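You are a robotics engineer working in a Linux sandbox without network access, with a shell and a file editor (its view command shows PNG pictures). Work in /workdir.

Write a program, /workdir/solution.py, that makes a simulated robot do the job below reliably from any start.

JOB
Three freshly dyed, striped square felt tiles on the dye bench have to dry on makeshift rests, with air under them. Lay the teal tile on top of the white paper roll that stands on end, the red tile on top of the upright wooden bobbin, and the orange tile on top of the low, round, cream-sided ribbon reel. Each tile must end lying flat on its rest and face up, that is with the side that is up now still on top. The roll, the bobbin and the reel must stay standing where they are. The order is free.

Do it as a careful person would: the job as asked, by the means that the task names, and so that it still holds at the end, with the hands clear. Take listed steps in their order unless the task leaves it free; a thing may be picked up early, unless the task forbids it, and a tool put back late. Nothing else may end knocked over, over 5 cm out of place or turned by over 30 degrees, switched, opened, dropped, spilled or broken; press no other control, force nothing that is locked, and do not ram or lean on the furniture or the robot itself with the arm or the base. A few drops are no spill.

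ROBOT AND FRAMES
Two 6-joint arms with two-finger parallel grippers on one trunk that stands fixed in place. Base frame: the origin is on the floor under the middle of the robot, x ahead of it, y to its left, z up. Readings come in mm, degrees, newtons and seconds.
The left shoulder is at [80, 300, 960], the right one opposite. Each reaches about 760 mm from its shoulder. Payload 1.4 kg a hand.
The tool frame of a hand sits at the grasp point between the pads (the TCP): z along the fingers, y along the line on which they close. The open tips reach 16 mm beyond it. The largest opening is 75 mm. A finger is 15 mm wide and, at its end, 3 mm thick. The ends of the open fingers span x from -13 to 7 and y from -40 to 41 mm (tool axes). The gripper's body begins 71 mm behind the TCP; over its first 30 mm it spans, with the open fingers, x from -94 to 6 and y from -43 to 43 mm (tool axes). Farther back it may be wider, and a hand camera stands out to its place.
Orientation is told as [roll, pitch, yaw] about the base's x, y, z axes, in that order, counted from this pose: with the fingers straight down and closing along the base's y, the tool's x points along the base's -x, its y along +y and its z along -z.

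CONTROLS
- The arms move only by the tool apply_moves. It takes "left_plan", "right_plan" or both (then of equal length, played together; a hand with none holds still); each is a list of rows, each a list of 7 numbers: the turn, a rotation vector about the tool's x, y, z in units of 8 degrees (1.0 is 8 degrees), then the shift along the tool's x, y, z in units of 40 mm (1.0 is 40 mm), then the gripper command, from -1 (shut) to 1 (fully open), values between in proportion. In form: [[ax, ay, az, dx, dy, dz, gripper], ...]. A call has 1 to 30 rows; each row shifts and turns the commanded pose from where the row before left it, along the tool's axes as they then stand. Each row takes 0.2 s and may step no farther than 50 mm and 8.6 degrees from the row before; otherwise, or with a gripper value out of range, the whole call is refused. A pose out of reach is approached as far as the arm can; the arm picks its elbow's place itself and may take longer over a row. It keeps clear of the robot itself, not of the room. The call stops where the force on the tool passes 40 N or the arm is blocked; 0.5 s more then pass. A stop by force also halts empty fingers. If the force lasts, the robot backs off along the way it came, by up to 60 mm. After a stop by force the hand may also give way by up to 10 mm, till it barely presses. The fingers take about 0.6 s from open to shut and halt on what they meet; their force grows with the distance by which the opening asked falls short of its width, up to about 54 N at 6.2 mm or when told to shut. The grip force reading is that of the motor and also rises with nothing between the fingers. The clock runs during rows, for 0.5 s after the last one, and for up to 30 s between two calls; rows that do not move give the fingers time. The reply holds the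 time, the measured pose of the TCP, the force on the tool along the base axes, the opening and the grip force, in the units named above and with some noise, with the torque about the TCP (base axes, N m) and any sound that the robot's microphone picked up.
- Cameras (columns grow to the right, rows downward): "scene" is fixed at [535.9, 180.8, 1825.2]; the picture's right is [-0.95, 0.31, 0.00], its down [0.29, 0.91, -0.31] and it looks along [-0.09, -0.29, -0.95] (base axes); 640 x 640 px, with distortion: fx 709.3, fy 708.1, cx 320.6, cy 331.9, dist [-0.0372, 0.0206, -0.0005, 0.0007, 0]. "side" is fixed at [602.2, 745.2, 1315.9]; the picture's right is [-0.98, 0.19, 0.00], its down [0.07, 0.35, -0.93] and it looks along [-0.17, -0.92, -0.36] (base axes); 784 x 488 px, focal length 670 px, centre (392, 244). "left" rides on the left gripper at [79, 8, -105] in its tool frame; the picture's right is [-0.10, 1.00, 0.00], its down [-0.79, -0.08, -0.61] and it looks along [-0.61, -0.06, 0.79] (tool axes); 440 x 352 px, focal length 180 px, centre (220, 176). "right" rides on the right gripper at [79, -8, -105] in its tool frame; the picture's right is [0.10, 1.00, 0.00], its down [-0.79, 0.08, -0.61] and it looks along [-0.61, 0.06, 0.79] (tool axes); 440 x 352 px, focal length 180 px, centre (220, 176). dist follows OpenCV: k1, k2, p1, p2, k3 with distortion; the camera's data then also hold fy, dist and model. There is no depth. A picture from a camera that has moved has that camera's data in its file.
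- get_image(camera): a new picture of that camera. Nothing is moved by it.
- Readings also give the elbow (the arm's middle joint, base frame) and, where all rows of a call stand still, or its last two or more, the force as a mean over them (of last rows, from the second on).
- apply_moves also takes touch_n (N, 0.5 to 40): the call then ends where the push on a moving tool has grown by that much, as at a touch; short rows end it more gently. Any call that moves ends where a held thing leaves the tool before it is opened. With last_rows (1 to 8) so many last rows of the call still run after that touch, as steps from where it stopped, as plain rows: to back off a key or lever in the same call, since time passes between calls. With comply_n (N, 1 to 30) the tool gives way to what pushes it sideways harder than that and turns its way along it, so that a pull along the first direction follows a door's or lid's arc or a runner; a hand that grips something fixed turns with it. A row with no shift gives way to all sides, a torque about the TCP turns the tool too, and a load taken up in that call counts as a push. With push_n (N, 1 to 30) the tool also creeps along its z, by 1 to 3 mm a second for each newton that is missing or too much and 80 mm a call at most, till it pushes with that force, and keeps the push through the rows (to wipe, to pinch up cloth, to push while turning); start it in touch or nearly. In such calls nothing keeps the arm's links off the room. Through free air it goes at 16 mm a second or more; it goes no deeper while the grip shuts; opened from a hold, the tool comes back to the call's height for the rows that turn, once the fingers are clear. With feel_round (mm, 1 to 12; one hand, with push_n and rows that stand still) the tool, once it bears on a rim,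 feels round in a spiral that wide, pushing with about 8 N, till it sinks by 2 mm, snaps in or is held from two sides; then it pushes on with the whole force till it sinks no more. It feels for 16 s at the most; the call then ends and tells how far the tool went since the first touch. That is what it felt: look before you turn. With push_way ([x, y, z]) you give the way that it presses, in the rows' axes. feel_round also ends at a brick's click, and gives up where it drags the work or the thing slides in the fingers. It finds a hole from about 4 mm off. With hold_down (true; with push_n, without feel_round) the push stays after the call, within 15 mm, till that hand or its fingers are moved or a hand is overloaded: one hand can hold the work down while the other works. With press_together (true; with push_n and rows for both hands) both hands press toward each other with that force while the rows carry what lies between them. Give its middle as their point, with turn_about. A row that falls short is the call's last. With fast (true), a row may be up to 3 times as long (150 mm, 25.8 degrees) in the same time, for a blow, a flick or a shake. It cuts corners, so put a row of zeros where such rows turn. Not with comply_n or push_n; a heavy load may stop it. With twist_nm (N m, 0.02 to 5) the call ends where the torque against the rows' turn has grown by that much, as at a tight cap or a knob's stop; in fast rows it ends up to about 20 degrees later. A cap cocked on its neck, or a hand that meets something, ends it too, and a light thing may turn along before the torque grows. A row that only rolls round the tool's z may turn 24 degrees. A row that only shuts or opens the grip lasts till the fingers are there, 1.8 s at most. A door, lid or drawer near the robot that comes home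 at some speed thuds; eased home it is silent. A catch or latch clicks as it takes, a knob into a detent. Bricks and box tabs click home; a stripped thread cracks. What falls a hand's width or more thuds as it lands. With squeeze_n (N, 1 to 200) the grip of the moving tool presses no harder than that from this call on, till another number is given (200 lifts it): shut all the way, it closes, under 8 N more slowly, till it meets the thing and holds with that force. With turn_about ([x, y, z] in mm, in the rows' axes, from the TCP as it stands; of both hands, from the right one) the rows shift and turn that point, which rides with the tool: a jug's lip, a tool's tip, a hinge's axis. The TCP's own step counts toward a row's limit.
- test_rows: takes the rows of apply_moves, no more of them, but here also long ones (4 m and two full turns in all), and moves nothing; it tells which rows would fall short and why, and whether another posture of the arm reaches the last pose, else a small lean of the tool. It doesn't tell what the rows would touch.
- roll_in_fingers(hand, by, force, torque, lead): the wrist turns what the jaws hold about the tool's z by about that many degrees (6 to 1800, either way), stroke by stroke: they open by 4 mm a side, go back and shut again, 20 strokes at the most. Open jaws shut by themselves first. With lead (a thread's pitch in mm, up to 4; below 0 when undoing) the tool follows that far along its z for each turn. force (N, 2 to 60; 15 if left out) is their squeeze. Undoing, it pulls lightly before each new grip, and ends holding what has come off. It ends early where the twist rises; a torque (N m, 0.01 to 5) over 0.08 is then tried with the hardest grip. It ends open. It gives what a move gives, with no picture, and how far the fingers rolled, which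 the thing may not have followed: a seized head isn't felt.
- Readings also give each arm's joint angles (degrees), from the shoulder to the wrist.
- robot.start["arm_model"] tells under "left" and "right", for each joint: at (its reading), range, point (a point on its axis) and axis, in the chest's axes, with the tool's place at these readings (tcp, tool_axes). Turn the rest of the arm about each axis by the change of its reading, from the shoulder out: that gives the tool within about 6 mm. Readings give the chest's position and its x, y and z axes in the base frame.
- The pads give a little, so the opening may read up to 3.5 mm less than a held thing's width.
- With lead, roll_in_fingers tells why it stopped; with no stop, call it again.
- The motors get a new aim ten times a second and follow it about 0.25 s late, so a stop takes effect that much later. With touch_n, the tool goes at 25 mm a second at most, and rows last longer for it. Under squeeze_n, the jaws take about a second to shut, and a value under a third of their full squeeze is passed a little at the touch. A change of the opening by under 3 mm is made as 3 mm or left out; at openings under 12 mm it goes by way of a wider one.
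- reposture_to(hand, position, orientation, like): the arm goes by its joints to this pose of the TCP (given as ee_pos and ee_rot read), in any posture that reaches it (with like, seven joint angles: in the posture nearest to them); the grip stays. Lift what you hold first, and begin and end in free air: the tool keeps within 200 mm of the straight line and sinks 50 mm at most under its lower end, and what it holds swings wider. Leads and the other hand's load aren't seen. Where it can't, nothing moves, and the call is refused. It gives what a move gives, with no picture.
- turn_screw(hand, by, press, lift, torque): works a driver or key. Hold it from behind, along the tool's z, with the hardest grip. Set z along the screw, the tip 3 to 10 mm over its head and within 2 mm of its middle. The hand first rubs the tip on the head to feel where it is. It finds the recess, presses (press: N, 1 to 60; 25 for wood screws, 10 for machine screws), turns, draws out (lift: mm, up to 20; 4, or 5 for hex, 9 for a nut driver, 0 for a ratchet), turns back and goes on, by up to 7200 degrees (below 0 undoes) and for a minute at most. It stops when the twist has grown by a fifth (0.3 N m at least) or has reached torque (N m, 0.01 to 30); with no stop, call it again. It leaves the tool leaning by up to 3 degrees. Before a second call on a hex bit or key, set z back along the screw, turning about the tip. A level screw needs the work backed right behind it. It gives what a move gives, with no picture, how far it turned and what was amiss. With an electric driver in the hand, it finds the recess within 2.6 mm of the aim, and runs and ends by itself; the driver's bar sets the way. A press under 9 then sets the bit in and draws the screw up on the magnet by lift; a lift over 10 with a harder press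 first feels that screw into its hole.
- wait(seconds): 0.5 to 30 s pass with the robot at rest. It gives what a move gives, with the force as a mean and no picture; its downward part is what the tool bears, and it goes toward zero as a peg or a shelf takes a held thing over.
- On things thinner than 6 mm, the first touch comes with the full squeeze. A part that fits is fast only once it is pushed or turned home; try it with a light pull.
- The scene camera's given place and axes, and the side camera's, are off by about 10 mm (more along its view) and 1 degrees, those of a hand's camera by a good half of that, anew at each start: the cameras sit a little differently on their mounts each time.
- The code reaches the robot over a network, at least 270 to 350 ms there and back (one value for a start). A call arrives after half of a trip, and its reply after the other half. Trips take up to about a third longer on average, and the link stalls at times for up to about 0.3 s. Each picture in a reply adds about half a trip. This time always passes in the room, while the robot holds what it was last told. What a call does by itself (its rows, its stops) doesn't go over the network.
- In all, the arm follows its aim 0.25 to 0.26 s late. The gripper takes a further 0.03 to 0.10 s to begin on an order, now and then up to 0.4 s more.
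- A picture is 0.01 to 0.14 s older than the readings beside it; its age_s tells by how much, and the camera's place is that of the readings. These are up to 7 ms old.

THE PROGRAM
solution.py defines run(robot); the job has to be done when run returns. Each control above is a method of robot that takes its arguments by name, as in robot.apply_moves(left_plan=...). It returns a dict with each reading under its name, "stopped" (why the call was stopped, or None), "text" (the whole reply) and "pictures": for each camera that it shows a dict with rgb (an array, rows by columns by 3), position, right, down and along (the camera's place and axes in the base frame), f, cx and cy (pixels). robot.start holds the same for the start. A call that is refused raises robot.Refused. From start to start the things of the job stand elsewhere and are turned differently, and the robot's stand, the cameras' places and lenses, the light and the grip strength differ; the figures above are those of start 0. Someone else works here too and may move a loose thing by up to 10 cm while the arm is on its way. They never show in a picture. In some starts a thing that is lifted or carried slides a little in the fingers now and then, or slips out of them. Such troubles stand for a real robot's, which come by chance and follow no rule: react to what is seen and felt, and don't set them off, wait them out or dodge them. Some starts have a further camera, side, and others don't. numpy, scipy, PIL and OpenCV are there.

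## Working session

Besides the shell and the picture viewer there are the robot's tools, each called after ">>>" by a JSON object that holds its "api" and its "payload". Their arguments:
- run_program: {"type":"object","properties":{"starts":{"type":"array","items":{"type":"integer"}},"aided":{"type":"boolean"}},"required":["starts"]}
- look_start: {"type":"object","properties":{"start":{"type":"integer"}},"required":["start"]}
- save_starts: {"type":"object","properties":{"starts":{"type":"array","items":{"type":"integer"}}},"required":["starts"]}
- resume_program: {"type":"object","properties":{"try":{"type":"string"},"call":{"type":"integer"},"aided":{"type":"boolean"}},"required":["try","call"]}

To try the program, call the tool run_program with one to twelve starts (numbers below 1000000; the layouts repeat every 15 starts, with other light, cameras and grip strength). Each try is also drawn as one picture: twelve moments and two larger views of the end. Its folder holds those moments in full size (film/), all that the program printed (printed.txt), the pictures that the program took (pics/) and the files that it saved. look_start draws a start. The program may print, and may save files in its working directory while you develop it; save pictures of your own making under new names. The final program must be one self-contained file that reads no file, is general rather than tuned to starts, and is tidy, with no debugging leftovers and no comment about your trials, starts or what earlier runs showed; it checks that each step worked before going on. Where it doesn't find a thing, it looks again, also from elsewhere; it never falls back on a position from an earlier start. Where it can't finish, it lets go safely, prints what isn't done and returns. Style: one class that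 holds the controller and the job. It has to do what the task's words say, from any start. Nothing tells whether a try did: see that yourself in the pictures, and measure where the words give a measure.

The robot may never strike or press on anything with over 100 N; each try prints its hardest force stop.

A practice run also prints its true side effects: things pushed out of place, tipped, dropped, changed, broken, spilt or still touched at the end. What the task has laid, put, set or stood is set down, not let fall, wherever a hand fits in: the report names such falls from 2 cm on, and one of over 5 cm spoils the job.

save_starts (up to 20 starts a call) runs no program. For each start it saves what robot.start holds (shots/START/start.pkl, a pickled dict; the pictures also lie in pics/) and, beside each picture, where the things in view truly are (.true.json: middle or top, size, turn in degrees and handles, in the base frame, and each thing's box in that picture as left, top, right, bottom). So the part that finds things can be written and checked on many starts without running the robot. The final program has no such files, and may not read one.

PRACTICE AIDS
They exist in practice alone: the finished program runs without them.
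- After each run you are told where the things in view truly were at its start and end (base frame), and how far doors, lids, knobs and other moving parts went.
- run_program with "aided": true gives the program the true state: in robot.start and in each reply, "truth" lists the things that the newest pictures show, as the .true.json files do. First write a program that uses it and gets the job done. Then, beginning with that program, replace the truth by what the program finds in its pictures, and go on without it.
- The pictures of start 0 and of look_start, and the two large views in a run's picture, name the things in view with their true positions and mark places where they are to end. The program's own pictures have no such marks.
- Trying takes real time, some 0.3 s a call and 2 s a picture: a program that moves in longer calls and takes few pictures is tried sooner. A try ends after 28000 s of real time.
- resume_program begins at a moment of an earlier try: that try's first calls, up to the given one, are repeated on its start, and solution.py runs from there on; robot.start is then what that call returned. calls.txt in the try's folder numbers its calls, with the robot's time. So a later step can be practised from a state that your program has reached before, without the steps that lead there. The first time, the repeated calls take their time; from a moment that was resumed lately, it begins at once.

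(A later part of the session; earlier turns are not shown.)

View /workdir/v/a.png

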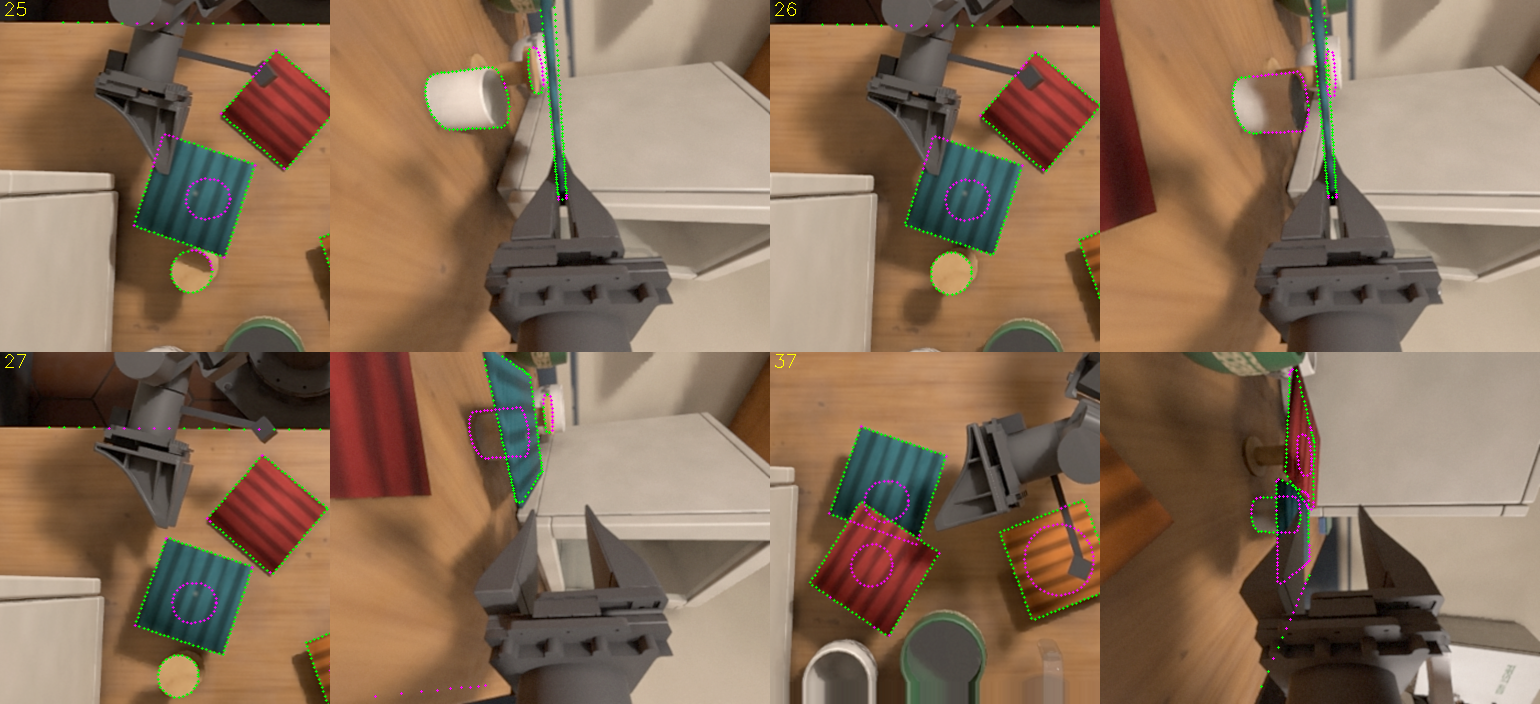

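```bash
cd /workdir && ls && wc -l src/* && cat src/p1_head.py
```

```text
a2.pkl
a2.py
a3.py
a4.py
core.py
cs.py
devsol.py
e.py
e1.py
e2.py
e3.py
e4.py
e5.py
ed.py
explib.py
kin.py
lab.py
lg.py
mk.sh
mont.py
pics
rp.py
runs
scene_true.pkl
shots
solution.py
src
start0
t1.py
t2.py
t3.py
t4.py
t5.py
t6.py
t7.py
t8.py
t9.py
tt.py
v
vis0.py
   62 src/dev.py
  337 src/p1_head.py
  295 src/p2_see.py
  151 src/p3_move.py
  305 src/p4_job.py
 1150 total
"""Lays three felt tiles on their drying rests.

A tile is wider than the gripper opens. So it is drawn with the fingertips until it overhangs the
bench, pinched by its faces, carried over, and tipped down flat on its rest. One Kalman filter,
fed with outlines from the scene and hand cameras, tracks the things together with the errors of
the cameras and arms. Lengths are in mm, angles in degrees, and poses are 4 x 4 matrices.
"""
import itertools

import cv2
import numpy as np
from numpy.linalg import inv, norm
from scipy import ndimage
from scipy.spatial.transform import Rotation

X, Y, Z = range(3)
SIDE = {"left": 1.0, "right": -1.0}

# The lowest rest comes first, since a tile may reach over its lower neighbour.
REST_OF = {"orange": "reel", "teal": "roll", "red": "bobbin"}
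RADIUS = {"reel": 42.0, "roll": 24.0, "bobbin": 23.5}
HEIGHT = {"reel": 26.0, "roll": 50.0, "bobbin": 70.0}
FLANGE = {"reel": 2.0, "roll": 50.0, "bobbin": 5.0}  # how far down the full radius goes
THINGS = [*REST_OF, *RADIUS]
HALF, THICK = 55.0, 6.0  # a tile's half width and its thickness
BENCH = 880.0
LYING = BENCH + THICK / 2

LIMITS = np.array([[-148, 173], [-88, 118], [26, 175], [-88, 88], [2, 178], [-118, 118]], float)
FRICTION = np.array([0.2, 0.55, 0.48, 0.38, 0.3, 0.28])  # first guess of how far joints trail
STIFFNESS = np.array([1400, 1400, 1400, 175, 175, 175])  # N mm a degree
PARKED = np.array([-20.0, -25.0, 122.0, 78.0, 90.0, 0.0])
DOWN = np.diag([-1.0, 1.0, -1.0, 1.0])
# The outline of a fully open finger as the hand's camera sees it, in the tool frame.
FINGER = np.array([[6.5, 48.5, -20], [6.5, 43, -2], [6.5, 40, 15], [6.5, 37.5, 15],
                   [-9, 37.5, 15], [-13, 37.5, 2], [-24, 37.5, -12]])
WIDE, AJAR, LOOSE, SHUT = 75.0, 46.0, 16.0, 0.0  # openings of the fingers
PRESS, PULL = 5.0, 2.6  # newtons with which the fingertips press on a tile and draw it along
BACK_OFF = 55.0
HOVER = 40.0
LAY_RANGES = {"lay_heading": (-90, 90), "lay_tilt": (2, 30), "off_x": (-11, 11), "off_y": (-11, 11),
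              "release": (18, 46), "veer": (-50, 50)}

SEARCH_STEP = 2.5
SEARCH = np.mgrid[-275:275:SEARCH_STEP, -500:500:SEARCH_STEP, 0:1][..., 0].transpose(1, 2, 0)
SEARCH_X = 545.0  # the search is centred this far ahead of the robot
MAP_ORIGIN, MAP_STEP, MAP_SHAPE = np.array([200, -700, BENCH]), np.array([5, 5, 10]), (140, 280, 46)


class Setback(Exception):
    """A step has not worked."""


# ---------------------------------------------------------------------------------- geometry
# These functions take single values or arrays of them.

def shift(x, y, z):
    pose = np.tile(np.eye(4), np.broadcast(x, y, z).shape + (1, 1))
    pose[..., X, 3], pose[..., Y, 3], pose[..., Z, 3] = x, y, z
    return pose


def spin(axis, angle):
    pose = np.tile(np.eye(4), np.shape(angle) + (1, 1))
    i, j = (axis + 1) % 3, (axis + 2) % 3
    pose[..., i, i] = pose[..., j, j] = cos(angle)
    pose[..., j, i], pose[..., i, j] = sin(angle), -sin(angle)
    return pose


def cos(angle):
    return np.cos(np.radians(angle))


def sin(angle):
    return np.sin(np.radians(angle))


def placed(values):
    """The pose for x, y, z, roll, pitch and yaw."""
    x, y, z, roll, pitch, yaw = np.moveaxis(np.asarray(values, float), -1, 0)
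    return shift(x, y, z) @ spin(Z, yaw) @ spin(Y, pitch) @ spin(X, roll)


def values_of(pose):
    return np.r_[pose[:3, 3], Rotation.from_matrix(pose[:3, :3]).as_euler("xyz", degrees=True)]


def turn_of(pose):
    return np.degrees(Rotation.from_matrix(pose[..., :3, :3]).as_rotvec())


def apply(pose, points):
    return points @ np.swapaxes(pose[..., :3, :3], -1, -2) + pose[..., None, :3, 3]


def apart(one, other):
    return norm(one[..., :3, 3] - other[..., :3, 3], axis=-1)


def corner_gap(*beyond):
    """Signed distance to a block, from how far a point lies beyond each of its faces."""
    outside, inside = 0.0, -np.inf
    for part in beyond:
        outside, inside = outside + np.maximum(part, 0) ** 2, np.maximum(inside, part)
    return np.sqrt(outside) + np.minimum(inside, 0)


def tile_gap(pose, points):
    x, y, z = np.moveaxis(abs(apply(inv(pose).astype(points.dtype), points)), -1, 0)
    return corner_gap(x - HALF, y - HALF, z - THICK / 2)


def corners(name):
    """Corners of a thing's convex shape, about a tile's middle or the middle of a rest's top."""
    if name in REST_OF:
        return np.array(list(itertools.product((-HALF, HALF), (-HALF, HALF), (-THICK / 2, THICK / 2))))
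    return np.array([[RADIUS[name] * cos(angle), RADIUS[name] * sin(angle), z]
                     for z in (0, -FLANGE[name]) for angle in np.arange(0, 360, 7.5)])


def tile_points():
    """Points along a tile's lower rim and across its underside."""
    rim = [(along, end) for along in np.linspace(-HALF, HALF, 8) for end in (-HALF, HALF)]
    flat = {*rim, *(point[::-1] for point in rim), *itertools.product((-20, 20), repeat=2)}
    return np.array([[x, y, -THICK / 2] for x, y in sorted(flat)])


# --------------------------------------------------------------------------------------- arm

def links(hand, joints):
    """Poses of the elbow, the forearm's end, the wrist and the tool."""
    side, q = SIDE[hand], np.moveaxis(joints, -1, 0)
    shoulder = shift(60, 300 * side, 960) @ spin(Z, -side * q[0]) @ shift(20, 0, 0) @ spin(Y, q[1])
    elbow = shoulder @ shift(0, 0, 264) @ spin(Y, q[2])
    forearm = elbow @ shift(-60, 0, 245) @ spin(Y, q[3])
    wrist = forearm @ shift(0, 0, 73.9) @ spin(X, side * (90 - q[4]))
    return elbow, forearm, wrist, wrist @ spin(Z, -side * q[5]) @ shift(44, 0, 166.4)


def solve_arm(hand, tool):
    """Joint angles for a tool pose. Out of reach, the elbow comes out beyond its limit."""
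    side, upper, lower = SIDE[hand], 264.0, np.hypot(245, 60)
    wrist = shift(-60, -300 * side, -960) @ tool @ shift(-44, 0, -166.4)
    azimuth = np.arctan2(wrist[..., Y, 3], wrist[..., X, 3])
    wrist = spin(Z, -np.degrees(azimuth)) @ wrist
    pitch = np.arctan2(wrist[..., X, Z], wrist[..., Z, Z]) % (2 * np.pi)
    rest = spin(Y, -np.degrees(pitch)) @ wrist
    out, up = wrist[..., X, 3] - 20 - 73.9 * np.sin(pitch), wrist[..., Z, 3] - 73.9 * np.cos(pitch)
    stretch = (out ** 2 + up ** 2 - upper ** 2 - lower ** 2) / (2 * upper * lower)
    bend = np.arccos(np.clip(stretch, -1, 1)) - np.maximum(stretch - 1, 0)
    lift = np.arctan2(out, up) - np.arctan2(lower * np.sin(bend), upper + lower * np.cos(bend))
    elbow = bend + np.arctan2(60, 245)
    yaw = np.pi / 2 + side * np.arctan2(rest[..., Y, Z], rest[..., Z, Z])
    roll = side * np.arctan2(rest[..., X, Y], rest[..., X, X])
    return np.degrees(np.stack([-side * azimuth, lift, elbow, pitch - lift - elbow, yaw, roll], -1))


def hand_points(opening):
    """Points on the fingers, the gripper's body and its camera, in the tool frame."""
    sections = [(16, 3, (7, -12)), (2, 7, (7, -16)), (-12, 12, (7, -25)), (-33, 18, (7, -22, -50)),
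                (-50, 25, (7, -27, -61, -95))]  # z, thickness, x
    fingers = np.array([[x, side * y, z] for z, thickness, xs in sections for x in xs
                        for y in (0.1, thickness) for side in (-1, 1)])
    body = [[x, y, z] for x in (6, -27, -61, -94) for y in (-44, 44) for z in (-70, -92)]
    body += [[x, y, -75] for x in (6, -96) for y in (-15, 15)] + [[-96, 0, -112]]
    body += [[-44 + 31 * cos(a), 31 * sin(a), -125] for a in range(0, 360, 60)]
    body += [[x, y, z] for x, z in ((35, -126), (82, -108), (100, -128)) for y in (-19, 19)]
    spread = np.multiply.outer(np.asarray(opening) / 2, np.sign(fingers) * [0, 1, 0])
    return np.concatenate([fingers + spread, np.broadcast_to(body, spread.shape[:-2] + (len(body), 3))], -2)


def grip_axes(up):
    """From the tool frame to one with x along the fingers and z through the upper finger."""
    return np.array([[0, up, 0, 0], [0, 0, up, 0], [1, 0, 0, 0], [0, 0, 0, 1]], float)


def tip_of(tool):
    return (tool @ shift(-3, 0, 16))[..., :3, 3]


def pointing(hand, x, y, z, lean, roll):
    """The tool pose with the fingertips at a point, leaning outward from the arm's foot."""
    azimuth = np.degrees(np.arctan2(y - 300 * SIDE[hand], x - 60))
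    return shift(x, y, z) @ spin(Z, azimuth) @ spin(Y, -lean) @ spin(Z, roll) @ DOWN @ shift(3, 0, -16)


def tipping(middle, plan, heading, tilt, pivot, away):
    """Tool poses for tipping a level tile up into slanted fingers, or down out of them.

    The tile turns about a line that lies `pivot` beyond its middle. The poses are: tile tipped and
    in line with the fingers; tile level between the open fingers; fingers drawn off along `away`.
    """
    level = shift(*middle) @ spin(Z, heading) @ shift(-plan["ahead"], -plan["beside"], 0)
    hinge = shift(plan["ahead"] + pivot, 0, -THICK / 2)
    slant, to_tool = spin(Y, tilt), grip_axes(plan["up"]).T
    around = level @ slant @ to_tool
    return (level @ hinge @ slant @ inv(hinge) @ to_tool, around,
            shift(-BACK_OFF * cos(away), -BACK_OFF * sin(away), 0) @ around)


# ---------------------------------------------------------------------------------- planning

def crowding(gap):
    """The cost of a small clearance."""
    return 10 * np.exp(-np.maximum(gap, 0) / 5) - 3 * np.minimum(gap, 0)


def strain(joints):
    """The cost of joints near their limits."""
    room = np.minimum(joints - LIMITS[:, 0], LIMITS[:, 1] - joints)
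    return crowding(3 * (room - 2)).sum(-1)


def minimise(cost, ranges, rng, rounds=30, size=120):
    """Differential evolution. `ranges` maps names to (low, high); gives the cost and the values."""
    low, high = np.array(list(ranges.values()), float).T
    crowd = rng.uniform(low, high, (5 * size, len(low)))
    costs = cost(dict(zip(ranges, crowd.T)))
    for _ in range(rounds):
        best = np.argsort(costs)[:size // 3]
        a, b, c = crowd[rng.choice(best, (3, size))]
        young = a + rng.uniform(0.3, 1, (size, 1)) * (b - c) * (rng.random(a.shape) < 0.6)
        young = np.clip(young, low, high)
        crowd, costs = np.r_[crowd[best], young], np.r_[costs[best], cost(dict(zip(ranges, young.T)))]
    return costs.min(), dict(zip(ranges, crowd[costs.argmin()]))


# ---------------------------------------------------------------------------------- pictures

def project(shot, points):
    """Pixels of points given in the camera's frame; those behind it land outside the picture."""
    depth = np.maximum(points[..., Z], 1e-3)
    x, y = np.clip(points[..., X] / depth, -30, 30), np.clip(points[..., Y] / depth, -30, 30)
    if shot.get("dist") is not None:
        k1, k2, p1, p2, k3 = shot["dist"]
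        r = np.minimum(x * x + y * y, 1)
        gain = 1 + r * (k1 + r * (k2 + r * k3))
        x, y = (x * gain + 2 * p1 * x * y + p2 * (r + 2 * x * x),
                y * gain + 2 * p2 * x * y + p1 * (r + 2 * y * y))
    return np.stack([shot["f"] * x + shot["cx"], shot.get("fy", shot["f"]) * y + shot["cy"]], -1)


def sample(image, pixels):
    return cv2.remap(image, pixels.astype(np.float32), None, cv2.INTER_LINEAR)


def given_pose(picture):
    pose = shift(*picture["position"])
    axes = np.column_stack([picture[axis] for axis in ("right", "down", "along")])
    pose[:3, :3] = Rotation.from_matrix(axes).as_matrix()
    return pose


def colour_masks(picture):
    """Where each thing's colour shows. The bench's wood serves as the white balance."""
    image = cv2.GaussianBlur(picture["rgb"].astype(np.float32), (0, 0), 0.7) + 1
    patch = np.mgrid[390:800:6, -350:350:6, BENCH:BENCH + 1][..., 0].transpose(1, 2, 0)
    r, g, b = sample(image, project(picture, apply(inv(given_pose(picture)), patch))).reshape(-1, 3).T
    wooden = (g > 0.52 * r) & (g < 0.78 * r) & (b > 0.2 * r) & (b < 0.52 * r) & (r > 50)
    r, g, b = (r[wooden], g[wooden], b[wooden]) if wooden.sum() > 30 else (150, 96, 54)
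    green = np.log(image[..., 1] / image[..., 0] / np.median(g / r))
    blue = np.log(image[..., 2] / image[..., 0] / np.median(b / r))
    light = image.max(2) / np.median(r)
    shade = np.clip(1 / light - 1, 0, 4)  # shadows take on the colour of the wood around them
    lit_green, lit_blue = green + 0.08 * shade, blue + 0.25 * shade
    pale = (lit_green > 0.18) & (green < 0.6) & (lit_blue > 0.35) & (blue < 1.2)
    wood = (lit_green > -0.16) & (lit_green < 0.18) & (abs(blue - 3 * green + 0.05) < 0.33) & (light > 0.2)
    masks = {"teal": (green > 0.7) & (abs(blue - green - 0.6) < 0.35),
             "red": (green < -0.6) & (blue > green),
             "orange": (lit_green < -0.17) & (lit_blue < -0.35) & (blue < green - 0.15),
             "roll": pale & (light > 0.6), "reel": pale & (light > 0.6), "bobbin": wood & (lit_green > 0),
             "wood": wood, "pale": pale, "seen": light > 0, "shine": np.log(image[..., 1]) + lit_green}
    return {name: mask.astype(np.float32) for name, mask in masks.items()}


def boundary(shot, name, inner, outer):
    """How well pairs of pixels straddle a thing's outline, from 0 to 1."""
    step = 1 - sample(shot[name], outer)
    if name not in REST_OF:
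        brighter = sample(shot["shine"], inner) - sample(shot["shine"], outer)
        brighter = np.clip(brighter / 0.2, 0, 1)
        step = brighter if name == "bobbin" else np.maximum(step, 0.7 * brighter)
    return sample(shot[name], inner) * step * sample(shot["seen"], outer)


def trace(shot, name, pixels, normals, reach):
    """Seeks an outline along the normals of its expected pixels; gives where, and which were found."""
    def along(steps):
        return pixels[:, None] + steps[:, None] * normals[:, None]

    steps = np.arange(-reach, reach + 1.0)
    score = np.mean([boundary(shot, name, along(steps - d), along(steps + d)) for d in (1, 2, 3)], 0)
    best = (score - 0.2 * abs(steps) / reach).argmax(1)
    found = score[np.arange(len(best)), best] > 0.6
    pixels = pixels + steps[best, None] * normals
    colours = sample(shot["rgb"], along(np.arange(-2.75, 3, 0.5))).astype(float)
    colours -= colours[:, -2:].mean(1, keepdims=True)
    contrast = colours[:, :2].mean(1, keepdims=True)
    share = np.clip((colours * contrast).sum(2) / ((contrast ** 2).sum(2) + 1e-6), 0, 1)
    return pixels + (share.sum(1, keepdims=True) / 2 - 3) * normals, found


def finger_shift(shots, outline):
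    """How far a finger shows from its expected outline: its edges stay put while the ground changes."""
    lengths = np.r_[0, np.cumsum(norm(np.diff(outline, axis=0), axis=1))]
    pixels = np.stack([np.interp(np.arange(0, lengths[-1], 1.5), lengths, axis) for axis in outline.T], 1)
    normals = np.gradient(pixels, axis=0)[:, ::-1] * [1, -1] / 1.5
    shifts = np.mgrid[-18:18.1:0.5, -18:18.1:0.5].reshape(2, -1, 1).transpose(1, 2, 0)
    score = 0
    for shot in shots:
        image = np.log(shot["rgb"].astype(np.float32) + 20)
        contrast = sample(image, shifts + pixels + normals) - sample(image, shifts + pixels - normals)
        score = score + np.sqrt(norm(contrast, axis=2)).mean(1)
    return shifts[score.argmax(), 0]


def disc_score(shot, name, plane):
    """How well a rest's top fits at each cell of the search grid, and how much wood shows there."""
    def ring(radius, count):
        angles = np.arange(count) * 360 / count
        cells = np.round(np.c_[cos(angles), sin(angles)] * radius / SEARCH_STEP).astype(int)
        return [np.roll(plane, -cell, (0, 1)) for cell in cells]

    face, inner, outer = ring(0.4 * RADIUS[name], 4), ring(RADIUS[name] - 4, 18), ring(RADIUS[name] + 4, 18)
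    rim = np.mean([boundary(shot, name, *pair) for pair in zip(inner, outer)], 0)
    return (rim * np.mean([sample(shot[name], pixels) for pixels in face], 0),
            np.mean([sample(shot["wood"], pixels) for pixels in face + inner[::3]], 0))


def square(yaw):
    """A tile's footprint on the search grid, summing to one."""
    x, y = np.mgrid[-32:33, -32:33] * SEARCH_STEP
    inside = np.maximum(abs(x * cos(yaw) + y * sin(yaw)), abs(y * cos(yaw) - x * sin(yaw))) < HALF
    return (inside / inside.sum()).astype(np.float32)
```

```bash
cd /workdir && cat src/p2_see.py
```

```text
class TileJob:
    """The robot's controller, its picture of the bench, and the job."""

    def __init__(self, robot):
        self.robot = robot
        self.rng = np.random.default_rng(0)
        self.joints, self.width = {}, {}
        self.read(robot.start)
        self.order = dict(self.joints)  # the commanded pose, as joint angles
        self.opening = {hand: WIDE for hand in SIDE}
        self.lag = {hand: np.array([-FRICTION, FRICTION]) for hand in SIDE}
        self.mount = {hand: inv(links(hand, self.joints[hand])[-1]) @ given_pose(robot.start["pictures"][hand])
                      for hand in SIDE}
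        # The filter's state: six values for each camera error, arm error and thing.
        spreads = {"scene": [8, 8, 12, 0.7, 0.7, 0.7], "edge": [0] * 6, **{name: [0] * 6 for name in THINGS}}
        for hand in SIDE:
            spreads.update({(hand, "offset"): [0.8] * 6, (hand, "play"): [0.45] * 6,
                            (hand, "tool"): [6, 6, 4, 2.5, 2.5, 2.5], (hand, "mount"): [3, 3, 4, 0.5, 0.5, 0.5]})
        self.slot = {key: slice(6 * i, 6 * i + 6) for i, key in enumerate(spreads)}
        self.state = np.zeros(6 * len(spreads))
        self.cov = np.diag(np.concatenate(list(spreads.values())) ** 2.0)
        self.looked_from = dict(self.joints)
        self.known = set()
        self.sighted = {}  # the share of each thing's outline that the last look confirmed
        self.clutter = None  # distances to everything else on the bench
        self.held = None  # the plan of the tile that is in the fingers

    # ------------------------------------------------------------------------------ estimates

    def value(self, key, state=None):
        return (self.state if state is None else state)[..., self.slot[key]].copy()

    def assume(self, name, values, spread):
        """Starts a thing's estimate afresh."""
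        slot = self.slot[name]
        self.state[slot] = values
        self.cov[slot, :] = self.cov[:, slot] = 0
        self.doubt(name, spread)
        self.known.add(name)

    def doubt(self, key, spread):
        self.cov[self.slot[key], self.slot[key]] += np.diag(np.square(spread))

    def spread(self, key):
        return np.sqrt(abs(np.diag(self.cov)[self.slot[key]]))

    def edge(self):
        return self.value("edge")[X]

    def is_held(self, name):
        return self.held is not None and self.held["tile"] == name

    def standing(self):
        return [name for name in THINGS if name in self.known and not self.is_held(name)]

    def joint_error(self, hand, state=None):
        return self.value((hand, "offset"), state) + self.value((hand, "play"), state)

    def tool(self, hand, joints=None, state=None):
        """Where the tool truly is at these joint readings."""
        joints = self.joints[hand] if joints is None else joints
        return links(hand, joints + self.joint_error(hand, state))[-1] @ placed(self.value((hand, "tool"), state))

    def joints_for(self, hand, tool):
        return solve_arm(hand, tool @ inv(placed(self.value((hand, "tool"))))) - self.joint_error(hand)

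    def pose(self, name, state=None):
        pose = placed(self.value(name, state))
        if self.is_held(name):
            return self.tool(self.held["hand"], state=state) @ grip_axes(self.held["up"]) @ pose
        return pose

    def camera(self, shot, state=None):
        name = shot["camera"]
        if name == "scene":
            return shot["pose"] @ placed(self.value("scene", state))
        return self.tool(name, shot["joints"], state) @ self.mount[name] @ placed(self.value((name, "mount"), state))

    # --------------------------------------------------------------------------------- seeing

    def shoot(self, camera):
        picture = self.robot.get_image(camera=camera)["pictures"][camera]
        shot = {**picture, **colour_masks(picture), "camera": camera, "pose": given_pose(picture)}
        if camera in SIDE:
            shot["joints"] = self.joints[camera] = solve_arm(camera, shot["pose"] @ inv(self.mount[camera]))
            self.forget_play(camera)
        return shot

    def forget_play(self, hand):
        """Play and sag in the joints change as the arm moves away from where it last looked."""
        slot = self.slot[hand, "play"]
        kept = 0.97 * np.exp(-norm(self.joints[hand] - self.looked_from[hand]) / 60)
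        self.state[slot] *= kept
        self.cov[slot, :] *= kept
        self.cov[:, slot] *= kept
        self.doubt((hand, "play"), [0.45 * np.sqrt(1 - kept ** 2)] * 6)
        self.looked_from[hand] = self.joints[hand]

    def look(self, *cameras):
        """Updates all estimates from new pictures of these cameras."""
        shots = [self.shoot(camera) for camera in cameras]
        for name in self.standing():
            self.doubt(name, [1.5, 1.5, 0, 0, 0, 1.5] if name in REST_OF else [0.7, 0.7, 0, 0, 0, 0])
        if cameras[0] == "scene":  # it stands still, so what has shifted in its picture has moved
            self.seek_things([name for name in THINGS if not self.shows(shots[0], name)], shots[:1])
        before = self.state.copy(), self.cov.copy()
        self.fit(shots)
        if cameras[-1] in SIDE:
            found = self.seek_things([name for name in THINGS if not self.shows(shots[0], name)], shots)
            if found:
                self.state, self.cov = before
                for name, estimate in found.items():
                    self.assume(name, *estimate)
                self.fit(shots)
        return shots

    def shows(self, shot, name):
        """Whether most of a thing's outline is in the picture where it is expected."""
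        outline = self.outline(shot, name) if name in self.known else None
        return outline is not None and trace(shot, name, *outline[1:], 3)[1].mean() > 0.7

    def seek_things(self, names, shots):
        """Searches the bench, and restarts the estimates of those things that are new or elsewhere."""
        found = {}
        for name in names:
            estimate = self.seek_tile(name, shots) if name in REST_OF else self.seek_rest(name, shots)
            if estimate:
                found[name] = estimate
                self.assume(name, *estimate)
        return found

    def plane(self, shot, frame):
        """The pixels of the search grid, laid out in this frame."""
        return project(shot, apply(inv(self.camera(shot)) @ frame, SEARCH).astype(np.float32))

    def seek_tile(self, name, shots):
        """Gives a new estimate if the tile fits clearly better elsewhere; forgets it if it is gone."""
        if name not in self.known:
            self.state[self.slot[name]] = SEARCH_X, 0, LYING, 0, 0, 0
        frame = self.pose(name) @ shift(0, 0, THICK / 2)
        view = sum(np.clip((inv(frame) @ self.camera(shot))[Z, 3] / 150 - 0.15, 0, 1)  # flat views count less
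                   * sample(shot[name] - shot["wood"], self.plane(shot, frame)) for shot in shots).astype(np.float32)
        yaws = np.arange(-42, 43, 6)
        score = np.array([cv2.filter2D(view, -1, square(yaw), borderType=cv2.BORDER_CONSTANT) for yaw in yaws])
        here = score[len(yaws) // 2][norm(SEARCH, axis=-1) < 4].max() if name in self.known else 0
        if score.max() > max(0.3, here + 0.08):
            turn, *cell = np.unravel_index(score.argmax(), score.shape)
            moved = placed(self.value(name)) @ shift(*SEARCH[tuple(cell)]) @ spin(Z, yaws[turn])
            return values_of(moved), np.maximum(self.spread(name), [20, 20, 0, 0, 0, 10])
        if here < -0.3 and not self.is_held(name):
            self.known.discard(name)
        return None

    def seek_rest(self, name, shots):
        """Gives a new estimate if the rest's top shows clearly elsewhere and no picture denies it."""
        frame = shift(SEARCH_X, 0, BENCH + HEIGHT[name])
        scores, bare = zip(*(disc_score(shot, name, self.plane(shot, frame)) for shot in shots))
        denied = (np.array(bare) > 0.9) & (ndimage.maximum_filter(scores, (1, 7, 7)) < 0.35)
        score, cells, least = np.max(scores, 0) * ~denied.any(0), apply(frame, SEARCH), 0.65
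        if name in self.known:
            away = norm(cells - self.value(name)[:3], axis=-1)
            score, least = score * (away < 130), max(0.72, score[away < 7].max(initial=0) + 0.3)
        if score.max() < least:
            return None
        return [*cells[np.unravel_index(score.argmax(), score.shape)], 0, 0, 0], [20, 20, 0, 0, 0, 0]

    def outline(self, shot, name):
        """Points of a thing that should be on its outline, their pixels and their outward normals."""
        view = inv(self.camera(shot)) @ self.pose(name)
        if name == "edge":
            if self.camera(shot)[X, 3] < self.edge():  # from here the bench's front blurs it
                return None
            points = np.outer(np.arange(-350, 350, 10), [0, 1, 0])
            pixels = project(shot, apply(view, points))
            tangents = project(shot, apply(view, points + [0, 1, 0])) - pixels
            outward = project(shot, apply(view, points - [1, 0, 0])) - pixels
        else:
            shape = corners(name)
            if apply(view, shape)[:, Z].min() < 15:
                return None
            image = project(shot, apply(view, shape))
            hull = cv2.convexHull(image.astype(np.float32), returnPoints=False)[:, 0]
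            sides = np.c_[hull, np.roll(hull, -1)]
            lengths = np.r_[0, np.cumsum(norm(image[sides[:, 1]] - image[sides[:, 0]], axis=1))]
            at = np.interp(np.arange(0.5, lengths[-1], 2.0), lengths, np.arange(len(lengths)))
            first, second = sides[at.astype(int)].T
            points = shape[first] + (at % 1)[:, None] * (shape[second] - shape[first])
            pixels = project(shot, apply(view, points))
            tangents, outward = image[second] - image[first], pixels - image.mean(0)
        normals = tangents[:, ::-1] * [1, -1] / (norm(tangents, axis=1, keepdims=True) + 1e-9)
        normals *= np.sign((normals * outward).sum(1, keepdims=True))
        inside = ((pixels > 4) & (pixels < np.array(shot["rgb"].shape[1::-1]) - 5)).all(1)
        return (points[inside], pixels[inside], normals[inside]) if inside.sum() > 5 else None

    def misalignment(self, shot):
        """The shift that best lays the expected tiles on those that a hand's picture shows."""
        score = -0.2 * norm(np.mgrid[-40:41, -40:41], axis=0)
        for name in self.known.intersection(REST_OF):
            outline = self.outline(shot, name)
            if outline:
                expected = np.zeros_like(shot[name])
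                cv2.fillConvexPoly(expected, cv2.convexHull(outline[1].round().astype(np.int32)), 1)
                score += cv2.matchTemplate(np.pad(shot[name] - shot["wood"], 40), expected, cv2.TM_CCORR)
        return np.array(np.unravel_index(score.argmax(), score.shape))[::-1] - 40

    def fit(self, shots):
        """An iterated Kalman update on outlines, which are sought ever nearer to the estimate."""
        prior = self.state.copy(), self.cov.copy()
        slips = [self.misalignment(shot) if shot["camera"] in SIDE else 0 for shot in shots]
        for reach in (10, 8, 5, 3, 2):
            matches, self.sighted = [], dict.fromkeys(THINGS + ["edge"], 0.0)
            for (shot, slip), name in itertools.product(zip(shots, slips), sorted(self.known)):
                outline = self.outline(shot, name)
                if outline is None:
                    continue
                points, expected, normals = outline
                pixels, found = trace(shot, "wood" if name == "edge" else name, expected + slip, normals, reach)
                if name != "edge" and not (self.is_held(name) and shot["camera"] in SIDE):
                    found &= sample(shot["pale"], (pixels + 4 * normals)[None])[0] < 0.5  # hidden by an arm
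                if found.sum() > max(5, 0.15 * len(found)):
                    self.sighted[name] = max(self.sighted[name], found.mean())
                    matches.append((shot, name, points[found], pixels[found], normals[found]))

            def misses(states):
                views = {id(shot): inv(self.camera(shot, states)) for shot in shots}
                return [((project(shot, apply(views[id(shot)] @ self.pose(name, states), points)) - pixels)
                         * normals).sum(-1) for shot, name, points, pixels, normals in matches]

            for tolerance in (3 * reach, reach / 2, reach / 4) if np.any(slips[-1]) else (reach / 3, reach / 4):
                self.correct(prior, misses, tolerance)
            slips = [0] * len(shots)

    def correct(self, prior, misses, tolerance):
        """One Gauss-Newton step of the Kalman update. `misses` gives groups of errors in pixels."""
        state, cov = prior
        size, nudge = len(state), 1e-3
        information, pull = np.zeros((size, size)), np.zeros(size)
        for group in misses(self.state + np.r_[np.zeros((1, size)), nudge * np.eye(size)]):
            miss, slope = group[0], (group[1:] - group[0]) / nudge
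            weight = min(1, 40 / len(miss)) / (1 + (miss / tolerance) ** 2)
            information += (slope * weight) @ slope.T
            pull += (slope * weight) @ ((self.state - state) @ slope - miss)
        cov = np.linalg.solve(np.eye(size) + cov @ information, cov)
        self.state, self.cov = state + cov @ pull, (cov + cov.T) / 2

    def find_edge(self, shots):
        """Takes the bench's front edge to be where the wood begins."""
        wood = sum(sample(shot["wood"], self.plane(shot, shift(SEARCH_X, 0, BENCH))) for shot in shots).sum(1)
        rise = np.convolve(wood, [1, 1, 1, -1, -1, -1], "valid")
        self.assume("edge", [SEARCH_X + SEARCH[rise[:100].argmax() + 3, 0, X], 0, BENCH, 0, 0, 0], [10, 0, 0, 0, 0, 0])

    def find_fingers(self, hand, shots):
        """Corrects the hand camera's place on its mount by where it shows the open fingers."""
        def outlines(state):
            view = inv(self.mount[hand] @ placed(self.value((hand, "mount"), state)))
            return [project(shots[0], apply(view, FINGER * [1, side, 1])) for side in (-1, 1)]

        prior = self.state, self.cov
        for _ in range(2):
            seen = [outline.mean(0) + finger_shift(shots, outline) for outline in outlines(self.state)]
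            self.correct(prior, lambda states: [a.mean(1) - b for a, b in zip(outlines(states), seen)], 100)

    def map_clutter(self, shots):
        """Whatever no picture shows to be bare bench, or in front of it, counts as solid."""
        cells = MAP_ORIGIN + MAP_STEP * np.moveaxis(np.indices(MAP_SHAPE), 0, -1)

        def seen_clear(points):
            clear = np.zeros(points.shape[:2], bool)
            for shot in shots:
                bare = ndimage.binary_closing(shot["wood"] + sum(shot[name] for name in REST_OF))
                bare = ndimage.binary_erosion(bare, iterations=2 if shot["camera"] in SIDE else 1)
                x, _, z = shot["view"][:3, 3]
                behind = x + (points[..., X] - x) * (z - BENCH) / np.maximum(z - points[..., Z], 1) - self.edge()
                pixels = project(shot, apply(inv(shot["view"]), points))
                clear |= (behind > 0) & (behind < 600) & (sample(bare.astype(np.float32), pixels) > 0.5)
            return clear

        ground = cells[:, :, 0]
        feet = ~seen_clear(ground) & (ground[..., X] > self.edge() + 20)
        for name in self.known.intersection(RADIUS):
            feet &= norm(ground[..., :2] - self.value(name)[:2], axis=-1) > RADIUS[name] + 10
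        feet = ndimage.binary_opening(ndimage.binary_fill_holes(feet), np.ones((4, 4)))
        labels, _ = ndimage.label(feet)
        small = feet & (np.bincount(labels.ravel())[labels] < 500)  # cups and the like overhang their feet
        columns = np.argwhere(feet | ndimage.binary_dilation(small, iterations=2)).T
        solid = np.zeros(MAP_SHAPE, bool)
        for part in np.array_split(columns, 4, axis=1):
            solid[tuple(part)] = ~seen_clear(cells[tuple(part)])
        solid = ndimage.minimum_filter1d(solid, 2, axis=2)
        solid[..., 0] = feet
        foot = np.minimum(solid.argmax(2), 4)[..., None]
        solid &= np.logical_and.accumulate(solid | (np.arange(MAP_SHAPE[Z]) < foot), 2)
        self.clutter = (ndimage.distance_transform_edt(~solid, MAP_STEP)
                        - ndimage.distance_transform_edt(solid, MAP_STEP)).astype(np.float32)
```

```bash
cd /workdir && cat src/p3_move.py
```

```text
    # ------------------------------------------------------------------------------ clearance

    def gaps(self, points, radii=0.0, without=()):
        """The clearance between a cloud of balls and each obstacle."""
        points = points.astype(np.float32)
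        x, y, z = np.ascontiguousarray(np.moveaxis(points, -1, 0))
        cells = np.moveaxis((points - MAP_ORIGIN) / MAP_STEP, -1, 0)
        gaps = {"bench": corner_gap(float(self.edge()) - x, z - (BENCH - 3)),
                "clutter": ndimage.map_coordinates(self.clutter, cells, order=1, mode="nearest"),
                "trunk": np.minimum(corner_gap(x - 180, z - 900),
                                    corner_gap(np.sqrt((x - 60) ** 2 + (abs(y) - 300) ** 2) - 55, z - 1010))}
        for name in set(self.standing()).difference(without):
            if name in REST_OF:
                gaps[name] = tile_gap(self.pose(name), points)
            else:
                at = self.value(name).astype(np.float32)
                gaps[name] = corner_gap(np.sqrt((x - at[X]) ** 2 + (y - at[Y]) ** 2) - RADIUS[name], z - at[Z])
        return {name: (gap - radii).min(-1) for name, gap in gaps.items() if name not in without}

    def arm_gaps(self, hand, joints, opening, without=()):
        elbow, forearm, wrist, tool = links(hand, joints + self.joint_error(hand))
        gripper = apply(tool @ placed(self.value((hand, "tool"))), hand_points(opening))
        motors = [apply(wrist, np.array([[0, 0, 0], [-55, 0, 0]])), apply(forearm, np.array([[0, 0, 0]])),
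                  apply(elbow, np.array([[0, 0, 0], [-55, 0, 70], [-60, 0, 130], [-60, 0, 190]]))]
        points = np.concatenate([gripper, *motors], -2)
        radii = np.where(np.arange(points.shape[-2]) < gripper.shape[-2], 0, 40).astype(np.float32)
        return self.gaps(points, radii, without)

    def pose_cost(self, hand, tool, opening, without=(), margin=0.0):
        joints = self.joints_for(hand, tool)
        gaps = self.arm_gaps(hand, joints, opening, without)
        return strain(joints) + sum(crowding(gap - margin) for gap in gaps.values())

    def tile_cost(self, poses, without):
        points = np.concatenate([apply(pose, tile_points()) for pose in poses], -2)
        return sum(crowding(gap) for gap in self.gaps(points, without=without).values())

    # --------------------------------------------------------------------------------- moving

    def read(self, reply):
        for hand in SIDE:
            self.joints[hand] = solve_arm(hand, placed([*reply[f"{hand}_ee_pos"], *reply[f"{hand}_ee_rot"]]) @ DOWN)
            self.width[hand] = reply[f"{hand}_grip_width"]

    def anchor(self, hand):
        """Makes the commanded pose known exactly, by ordering the arm to where it is."""
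        values = values_of(links(hand, self.joints[hand])[-1] @ DOWN).tolist()
        self.order[hand] = self.joints[hand]
        try:
            self.read(self.robot.reposture_to(hand=hand, position=values[:3], orientation=values[3:]))
        except self.robot.Refused:
            pass  # the readings are near enough to the command to go on with

    def send(self, hand, orders, opening=None):
        """Plays commanded joint angles, one row each, while the fingers go evenly to an opening."""
        orders = np.vstack([self.order[hand], orders])
        poses = links(hand, orders)[-1]
        steps = inv(poses[:-1]) @ poses[1:]
        parts = np.maximum(norm(steps[:, :3, 3], axis=1) / 44, norm(turn_of(steps), axis=1) / 7.5).astype(int) + 1
        orders = np.vstack([orders[0]] + [np.linspace(a, b, n + 1)[1:] for a, b, n in zip(orders, orders[1:], parts)])
        poses = links(hand, orders)[-1]
        steps = inv(poses[:-1]) @ poses[1:]
        openings = np.linspace(self.opening[hand], self.opening[hand] if opening is None else opening, len(orders))
        rows = np.c_[turn_of(steps) / 8, steps[:, :3, 3] / 40, 2 * openings[1:] / WIDE - 1]
        for first in range(0, len(rows), 30):
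            last = min(first + 30, len(rows))
            reply = self.robot.apply_moves(**{f"{hand}_plan": rows[first:last].tolist()})
            self.read(reply)
            self.order[hand], self.opening[hand] = orders[last], openings[last]
            if reply["stopped"] or "out of reach" in reply["text"]:
                self.order[hand] = self.joints[hand]
                raise Setback(f"the {hand} arm stopped: {reply['stopped'] or 'out of reach'}")

    def follow(self, hand, path, opening=None, push=None):
        """Moves along joint angles. The soft joints are led by what their friction and a `push` take."""
        way, lag = np.diff(path, axis=0), self.lag[hand]
        orders = path[1:] + lag.mean(0) + (lag[1] - lag[0]) / 2 * np.tanh(way / 0.02)
        if push is not None:
            tips = tip_of(links(hand, path[1:, None] + 0.1 * np.eye(7, 6))[-1])
            orders += np.degrees((tips[:, :6] - tips[:, 6:]) / 0.1) @ push / STIFFNESS
        self.send(hand, orders, opening)
        if push is None:
            for joint in np.flatnonzero((abs(way[-1]) > 0.05) & (abs(path[-1] - path[0]) > 0.5)):
                trail = np.clip(self.order[hand][joint] - self.joints[hand][joint], -1.5, 1.5)
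                side = int(way[-1, joint] > 0)
                lag[side, joint] += 0.4 * (trail - lag[side, joint])

    def line(self, hand, goal, step, opening=None, start=None, push=None):
        """Moves the tool straight to a pose, by `step` mm a row."""
        start = self.tool(hand) if start is None else start
        turn = turn_of(inv(start) @ goal)
        shares = np.linspace(0, 1, int(max(apart(start, goal) / step, norm(turn) / 4)) + 2)[:, None]
        poses = shift(*(start[:3, 3] + shares * (goal - start)[:3, 3]).T)
        poses[:, :3, :3] = start[:3, :3] @ Rotation.from_rotvec(np.radians(shares * turn)).as_matrix()
        path = self.joints_for(hand, poses)
        self.follow(hand, np.clip(path, LIMITS[:, 0] + [1, 1, -8, 1, 1, 1], LIMITS[:, 1] - 1), opening, push)

    def settle(self, hand, goal, step=10.0):
        for _ in range(3):
            self.line(hand, goal, step)
            if apart(self.tool(hand), goal) < 2:
                break

    def swing(self, hand, stops, opening=None):
        """Moves by the joints through these postures, easing in and out."""
        path, along = self.sweep(hand, stops)
        rows = int(along[-1] / (16 if self.held else 28)) + 2
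        at = along[-1] * (1 - cos(np.linspace(0, 165, rows + 1))) / (1 - cos(165))
        self.follow(hand, np.stack([np.interp(at, along, joint) for joint in path.T], 1), opening)

    def sweep(self, hand, stops):
        """Postures from the present one through the stops, and the way gone at each."""
        stops = [self.joints[hand], *stops]
        path = np.vstack([stops[0]] + [np.linspace(a, b, int(norm((b - a) * [3, 3, 3, 2, 2, 1]) / 8) + 2)[1:]
                                       for a, b in zip(stops, stops[1:])])
        poses = links(hand, path)[-1]
        steps = inv(poses[:-1]) @ poses[1:]
        return path, np.r_[0, np.cumsum(np.maximum(norm(steps[:, :3, 3], axis=1), 5 * norm(turn_of(steps), axis=1)))]

    def travel(self, hand, goal, opening=None):
        """Goes to a tool pose by the shortest of some arched ways that keeps well clear."""
        self.park("left" if hand == "right" else "right")
        self.swing(hand, self.route(hand, goal, max(self.opening[hand], opening or 0)), opening)

    def route(self, hand, goal, opening):
        routes = []
        for rise, fall, tuck in itertools.product((0, 40, 110), (0, 40, 110), (0, 12, 30)):
            first = self.joints_for(hand, shift(0, 0, rise) @ self.tool(hand))
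            last = self.joints_for(hand, shift(0, 0, fall) @ goal)
            stops = np.clip([first, (first + last) / 2 + [0, -tuck, tuck / 2, 0, 0, 0], last,
                             self.joints_for(hand, goal)], LIMITS[:, 0] + 1, LIMITS[:, 1] - 1)
            path, along = self.sweep(hand, stops)
            gaps = list(self.arm_gaps(hand, path, opening).values())
            if self.held and self.held["hand"] == hand:
                tiles = self.tool(hand, path) @ inv(self.tool(hand)) @ self.pose(self.held["tile"])
                gaps += self.gaps(apply(tiles, tile_points())).values()
            gaps = np.array(gaps)
            if (gaps > np.minimum(gaps[:, :1] - 3, 2)).all():
                routes.append(((1 + 2 * crowding(gaps[:, 1:] - 12).sum(0)) @ np.diff(along), stops))
        if not routes:
            raise Setback(f"there is no clear way for the {hand} arm")
        return min(routes, key=lambda route: route[0])[1]

    def park(self, hand):
        if abs(self.joints[hand] - PARKED).max() > 5:
            self.swing(hand, self.route(hand, self.tool(hand, PARKED), self.opening[hand]))

    def grip(self, hand, opening):
        self.opening[hand] = opening
        self.send(hand, [self.order[hand]] * 2)
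```

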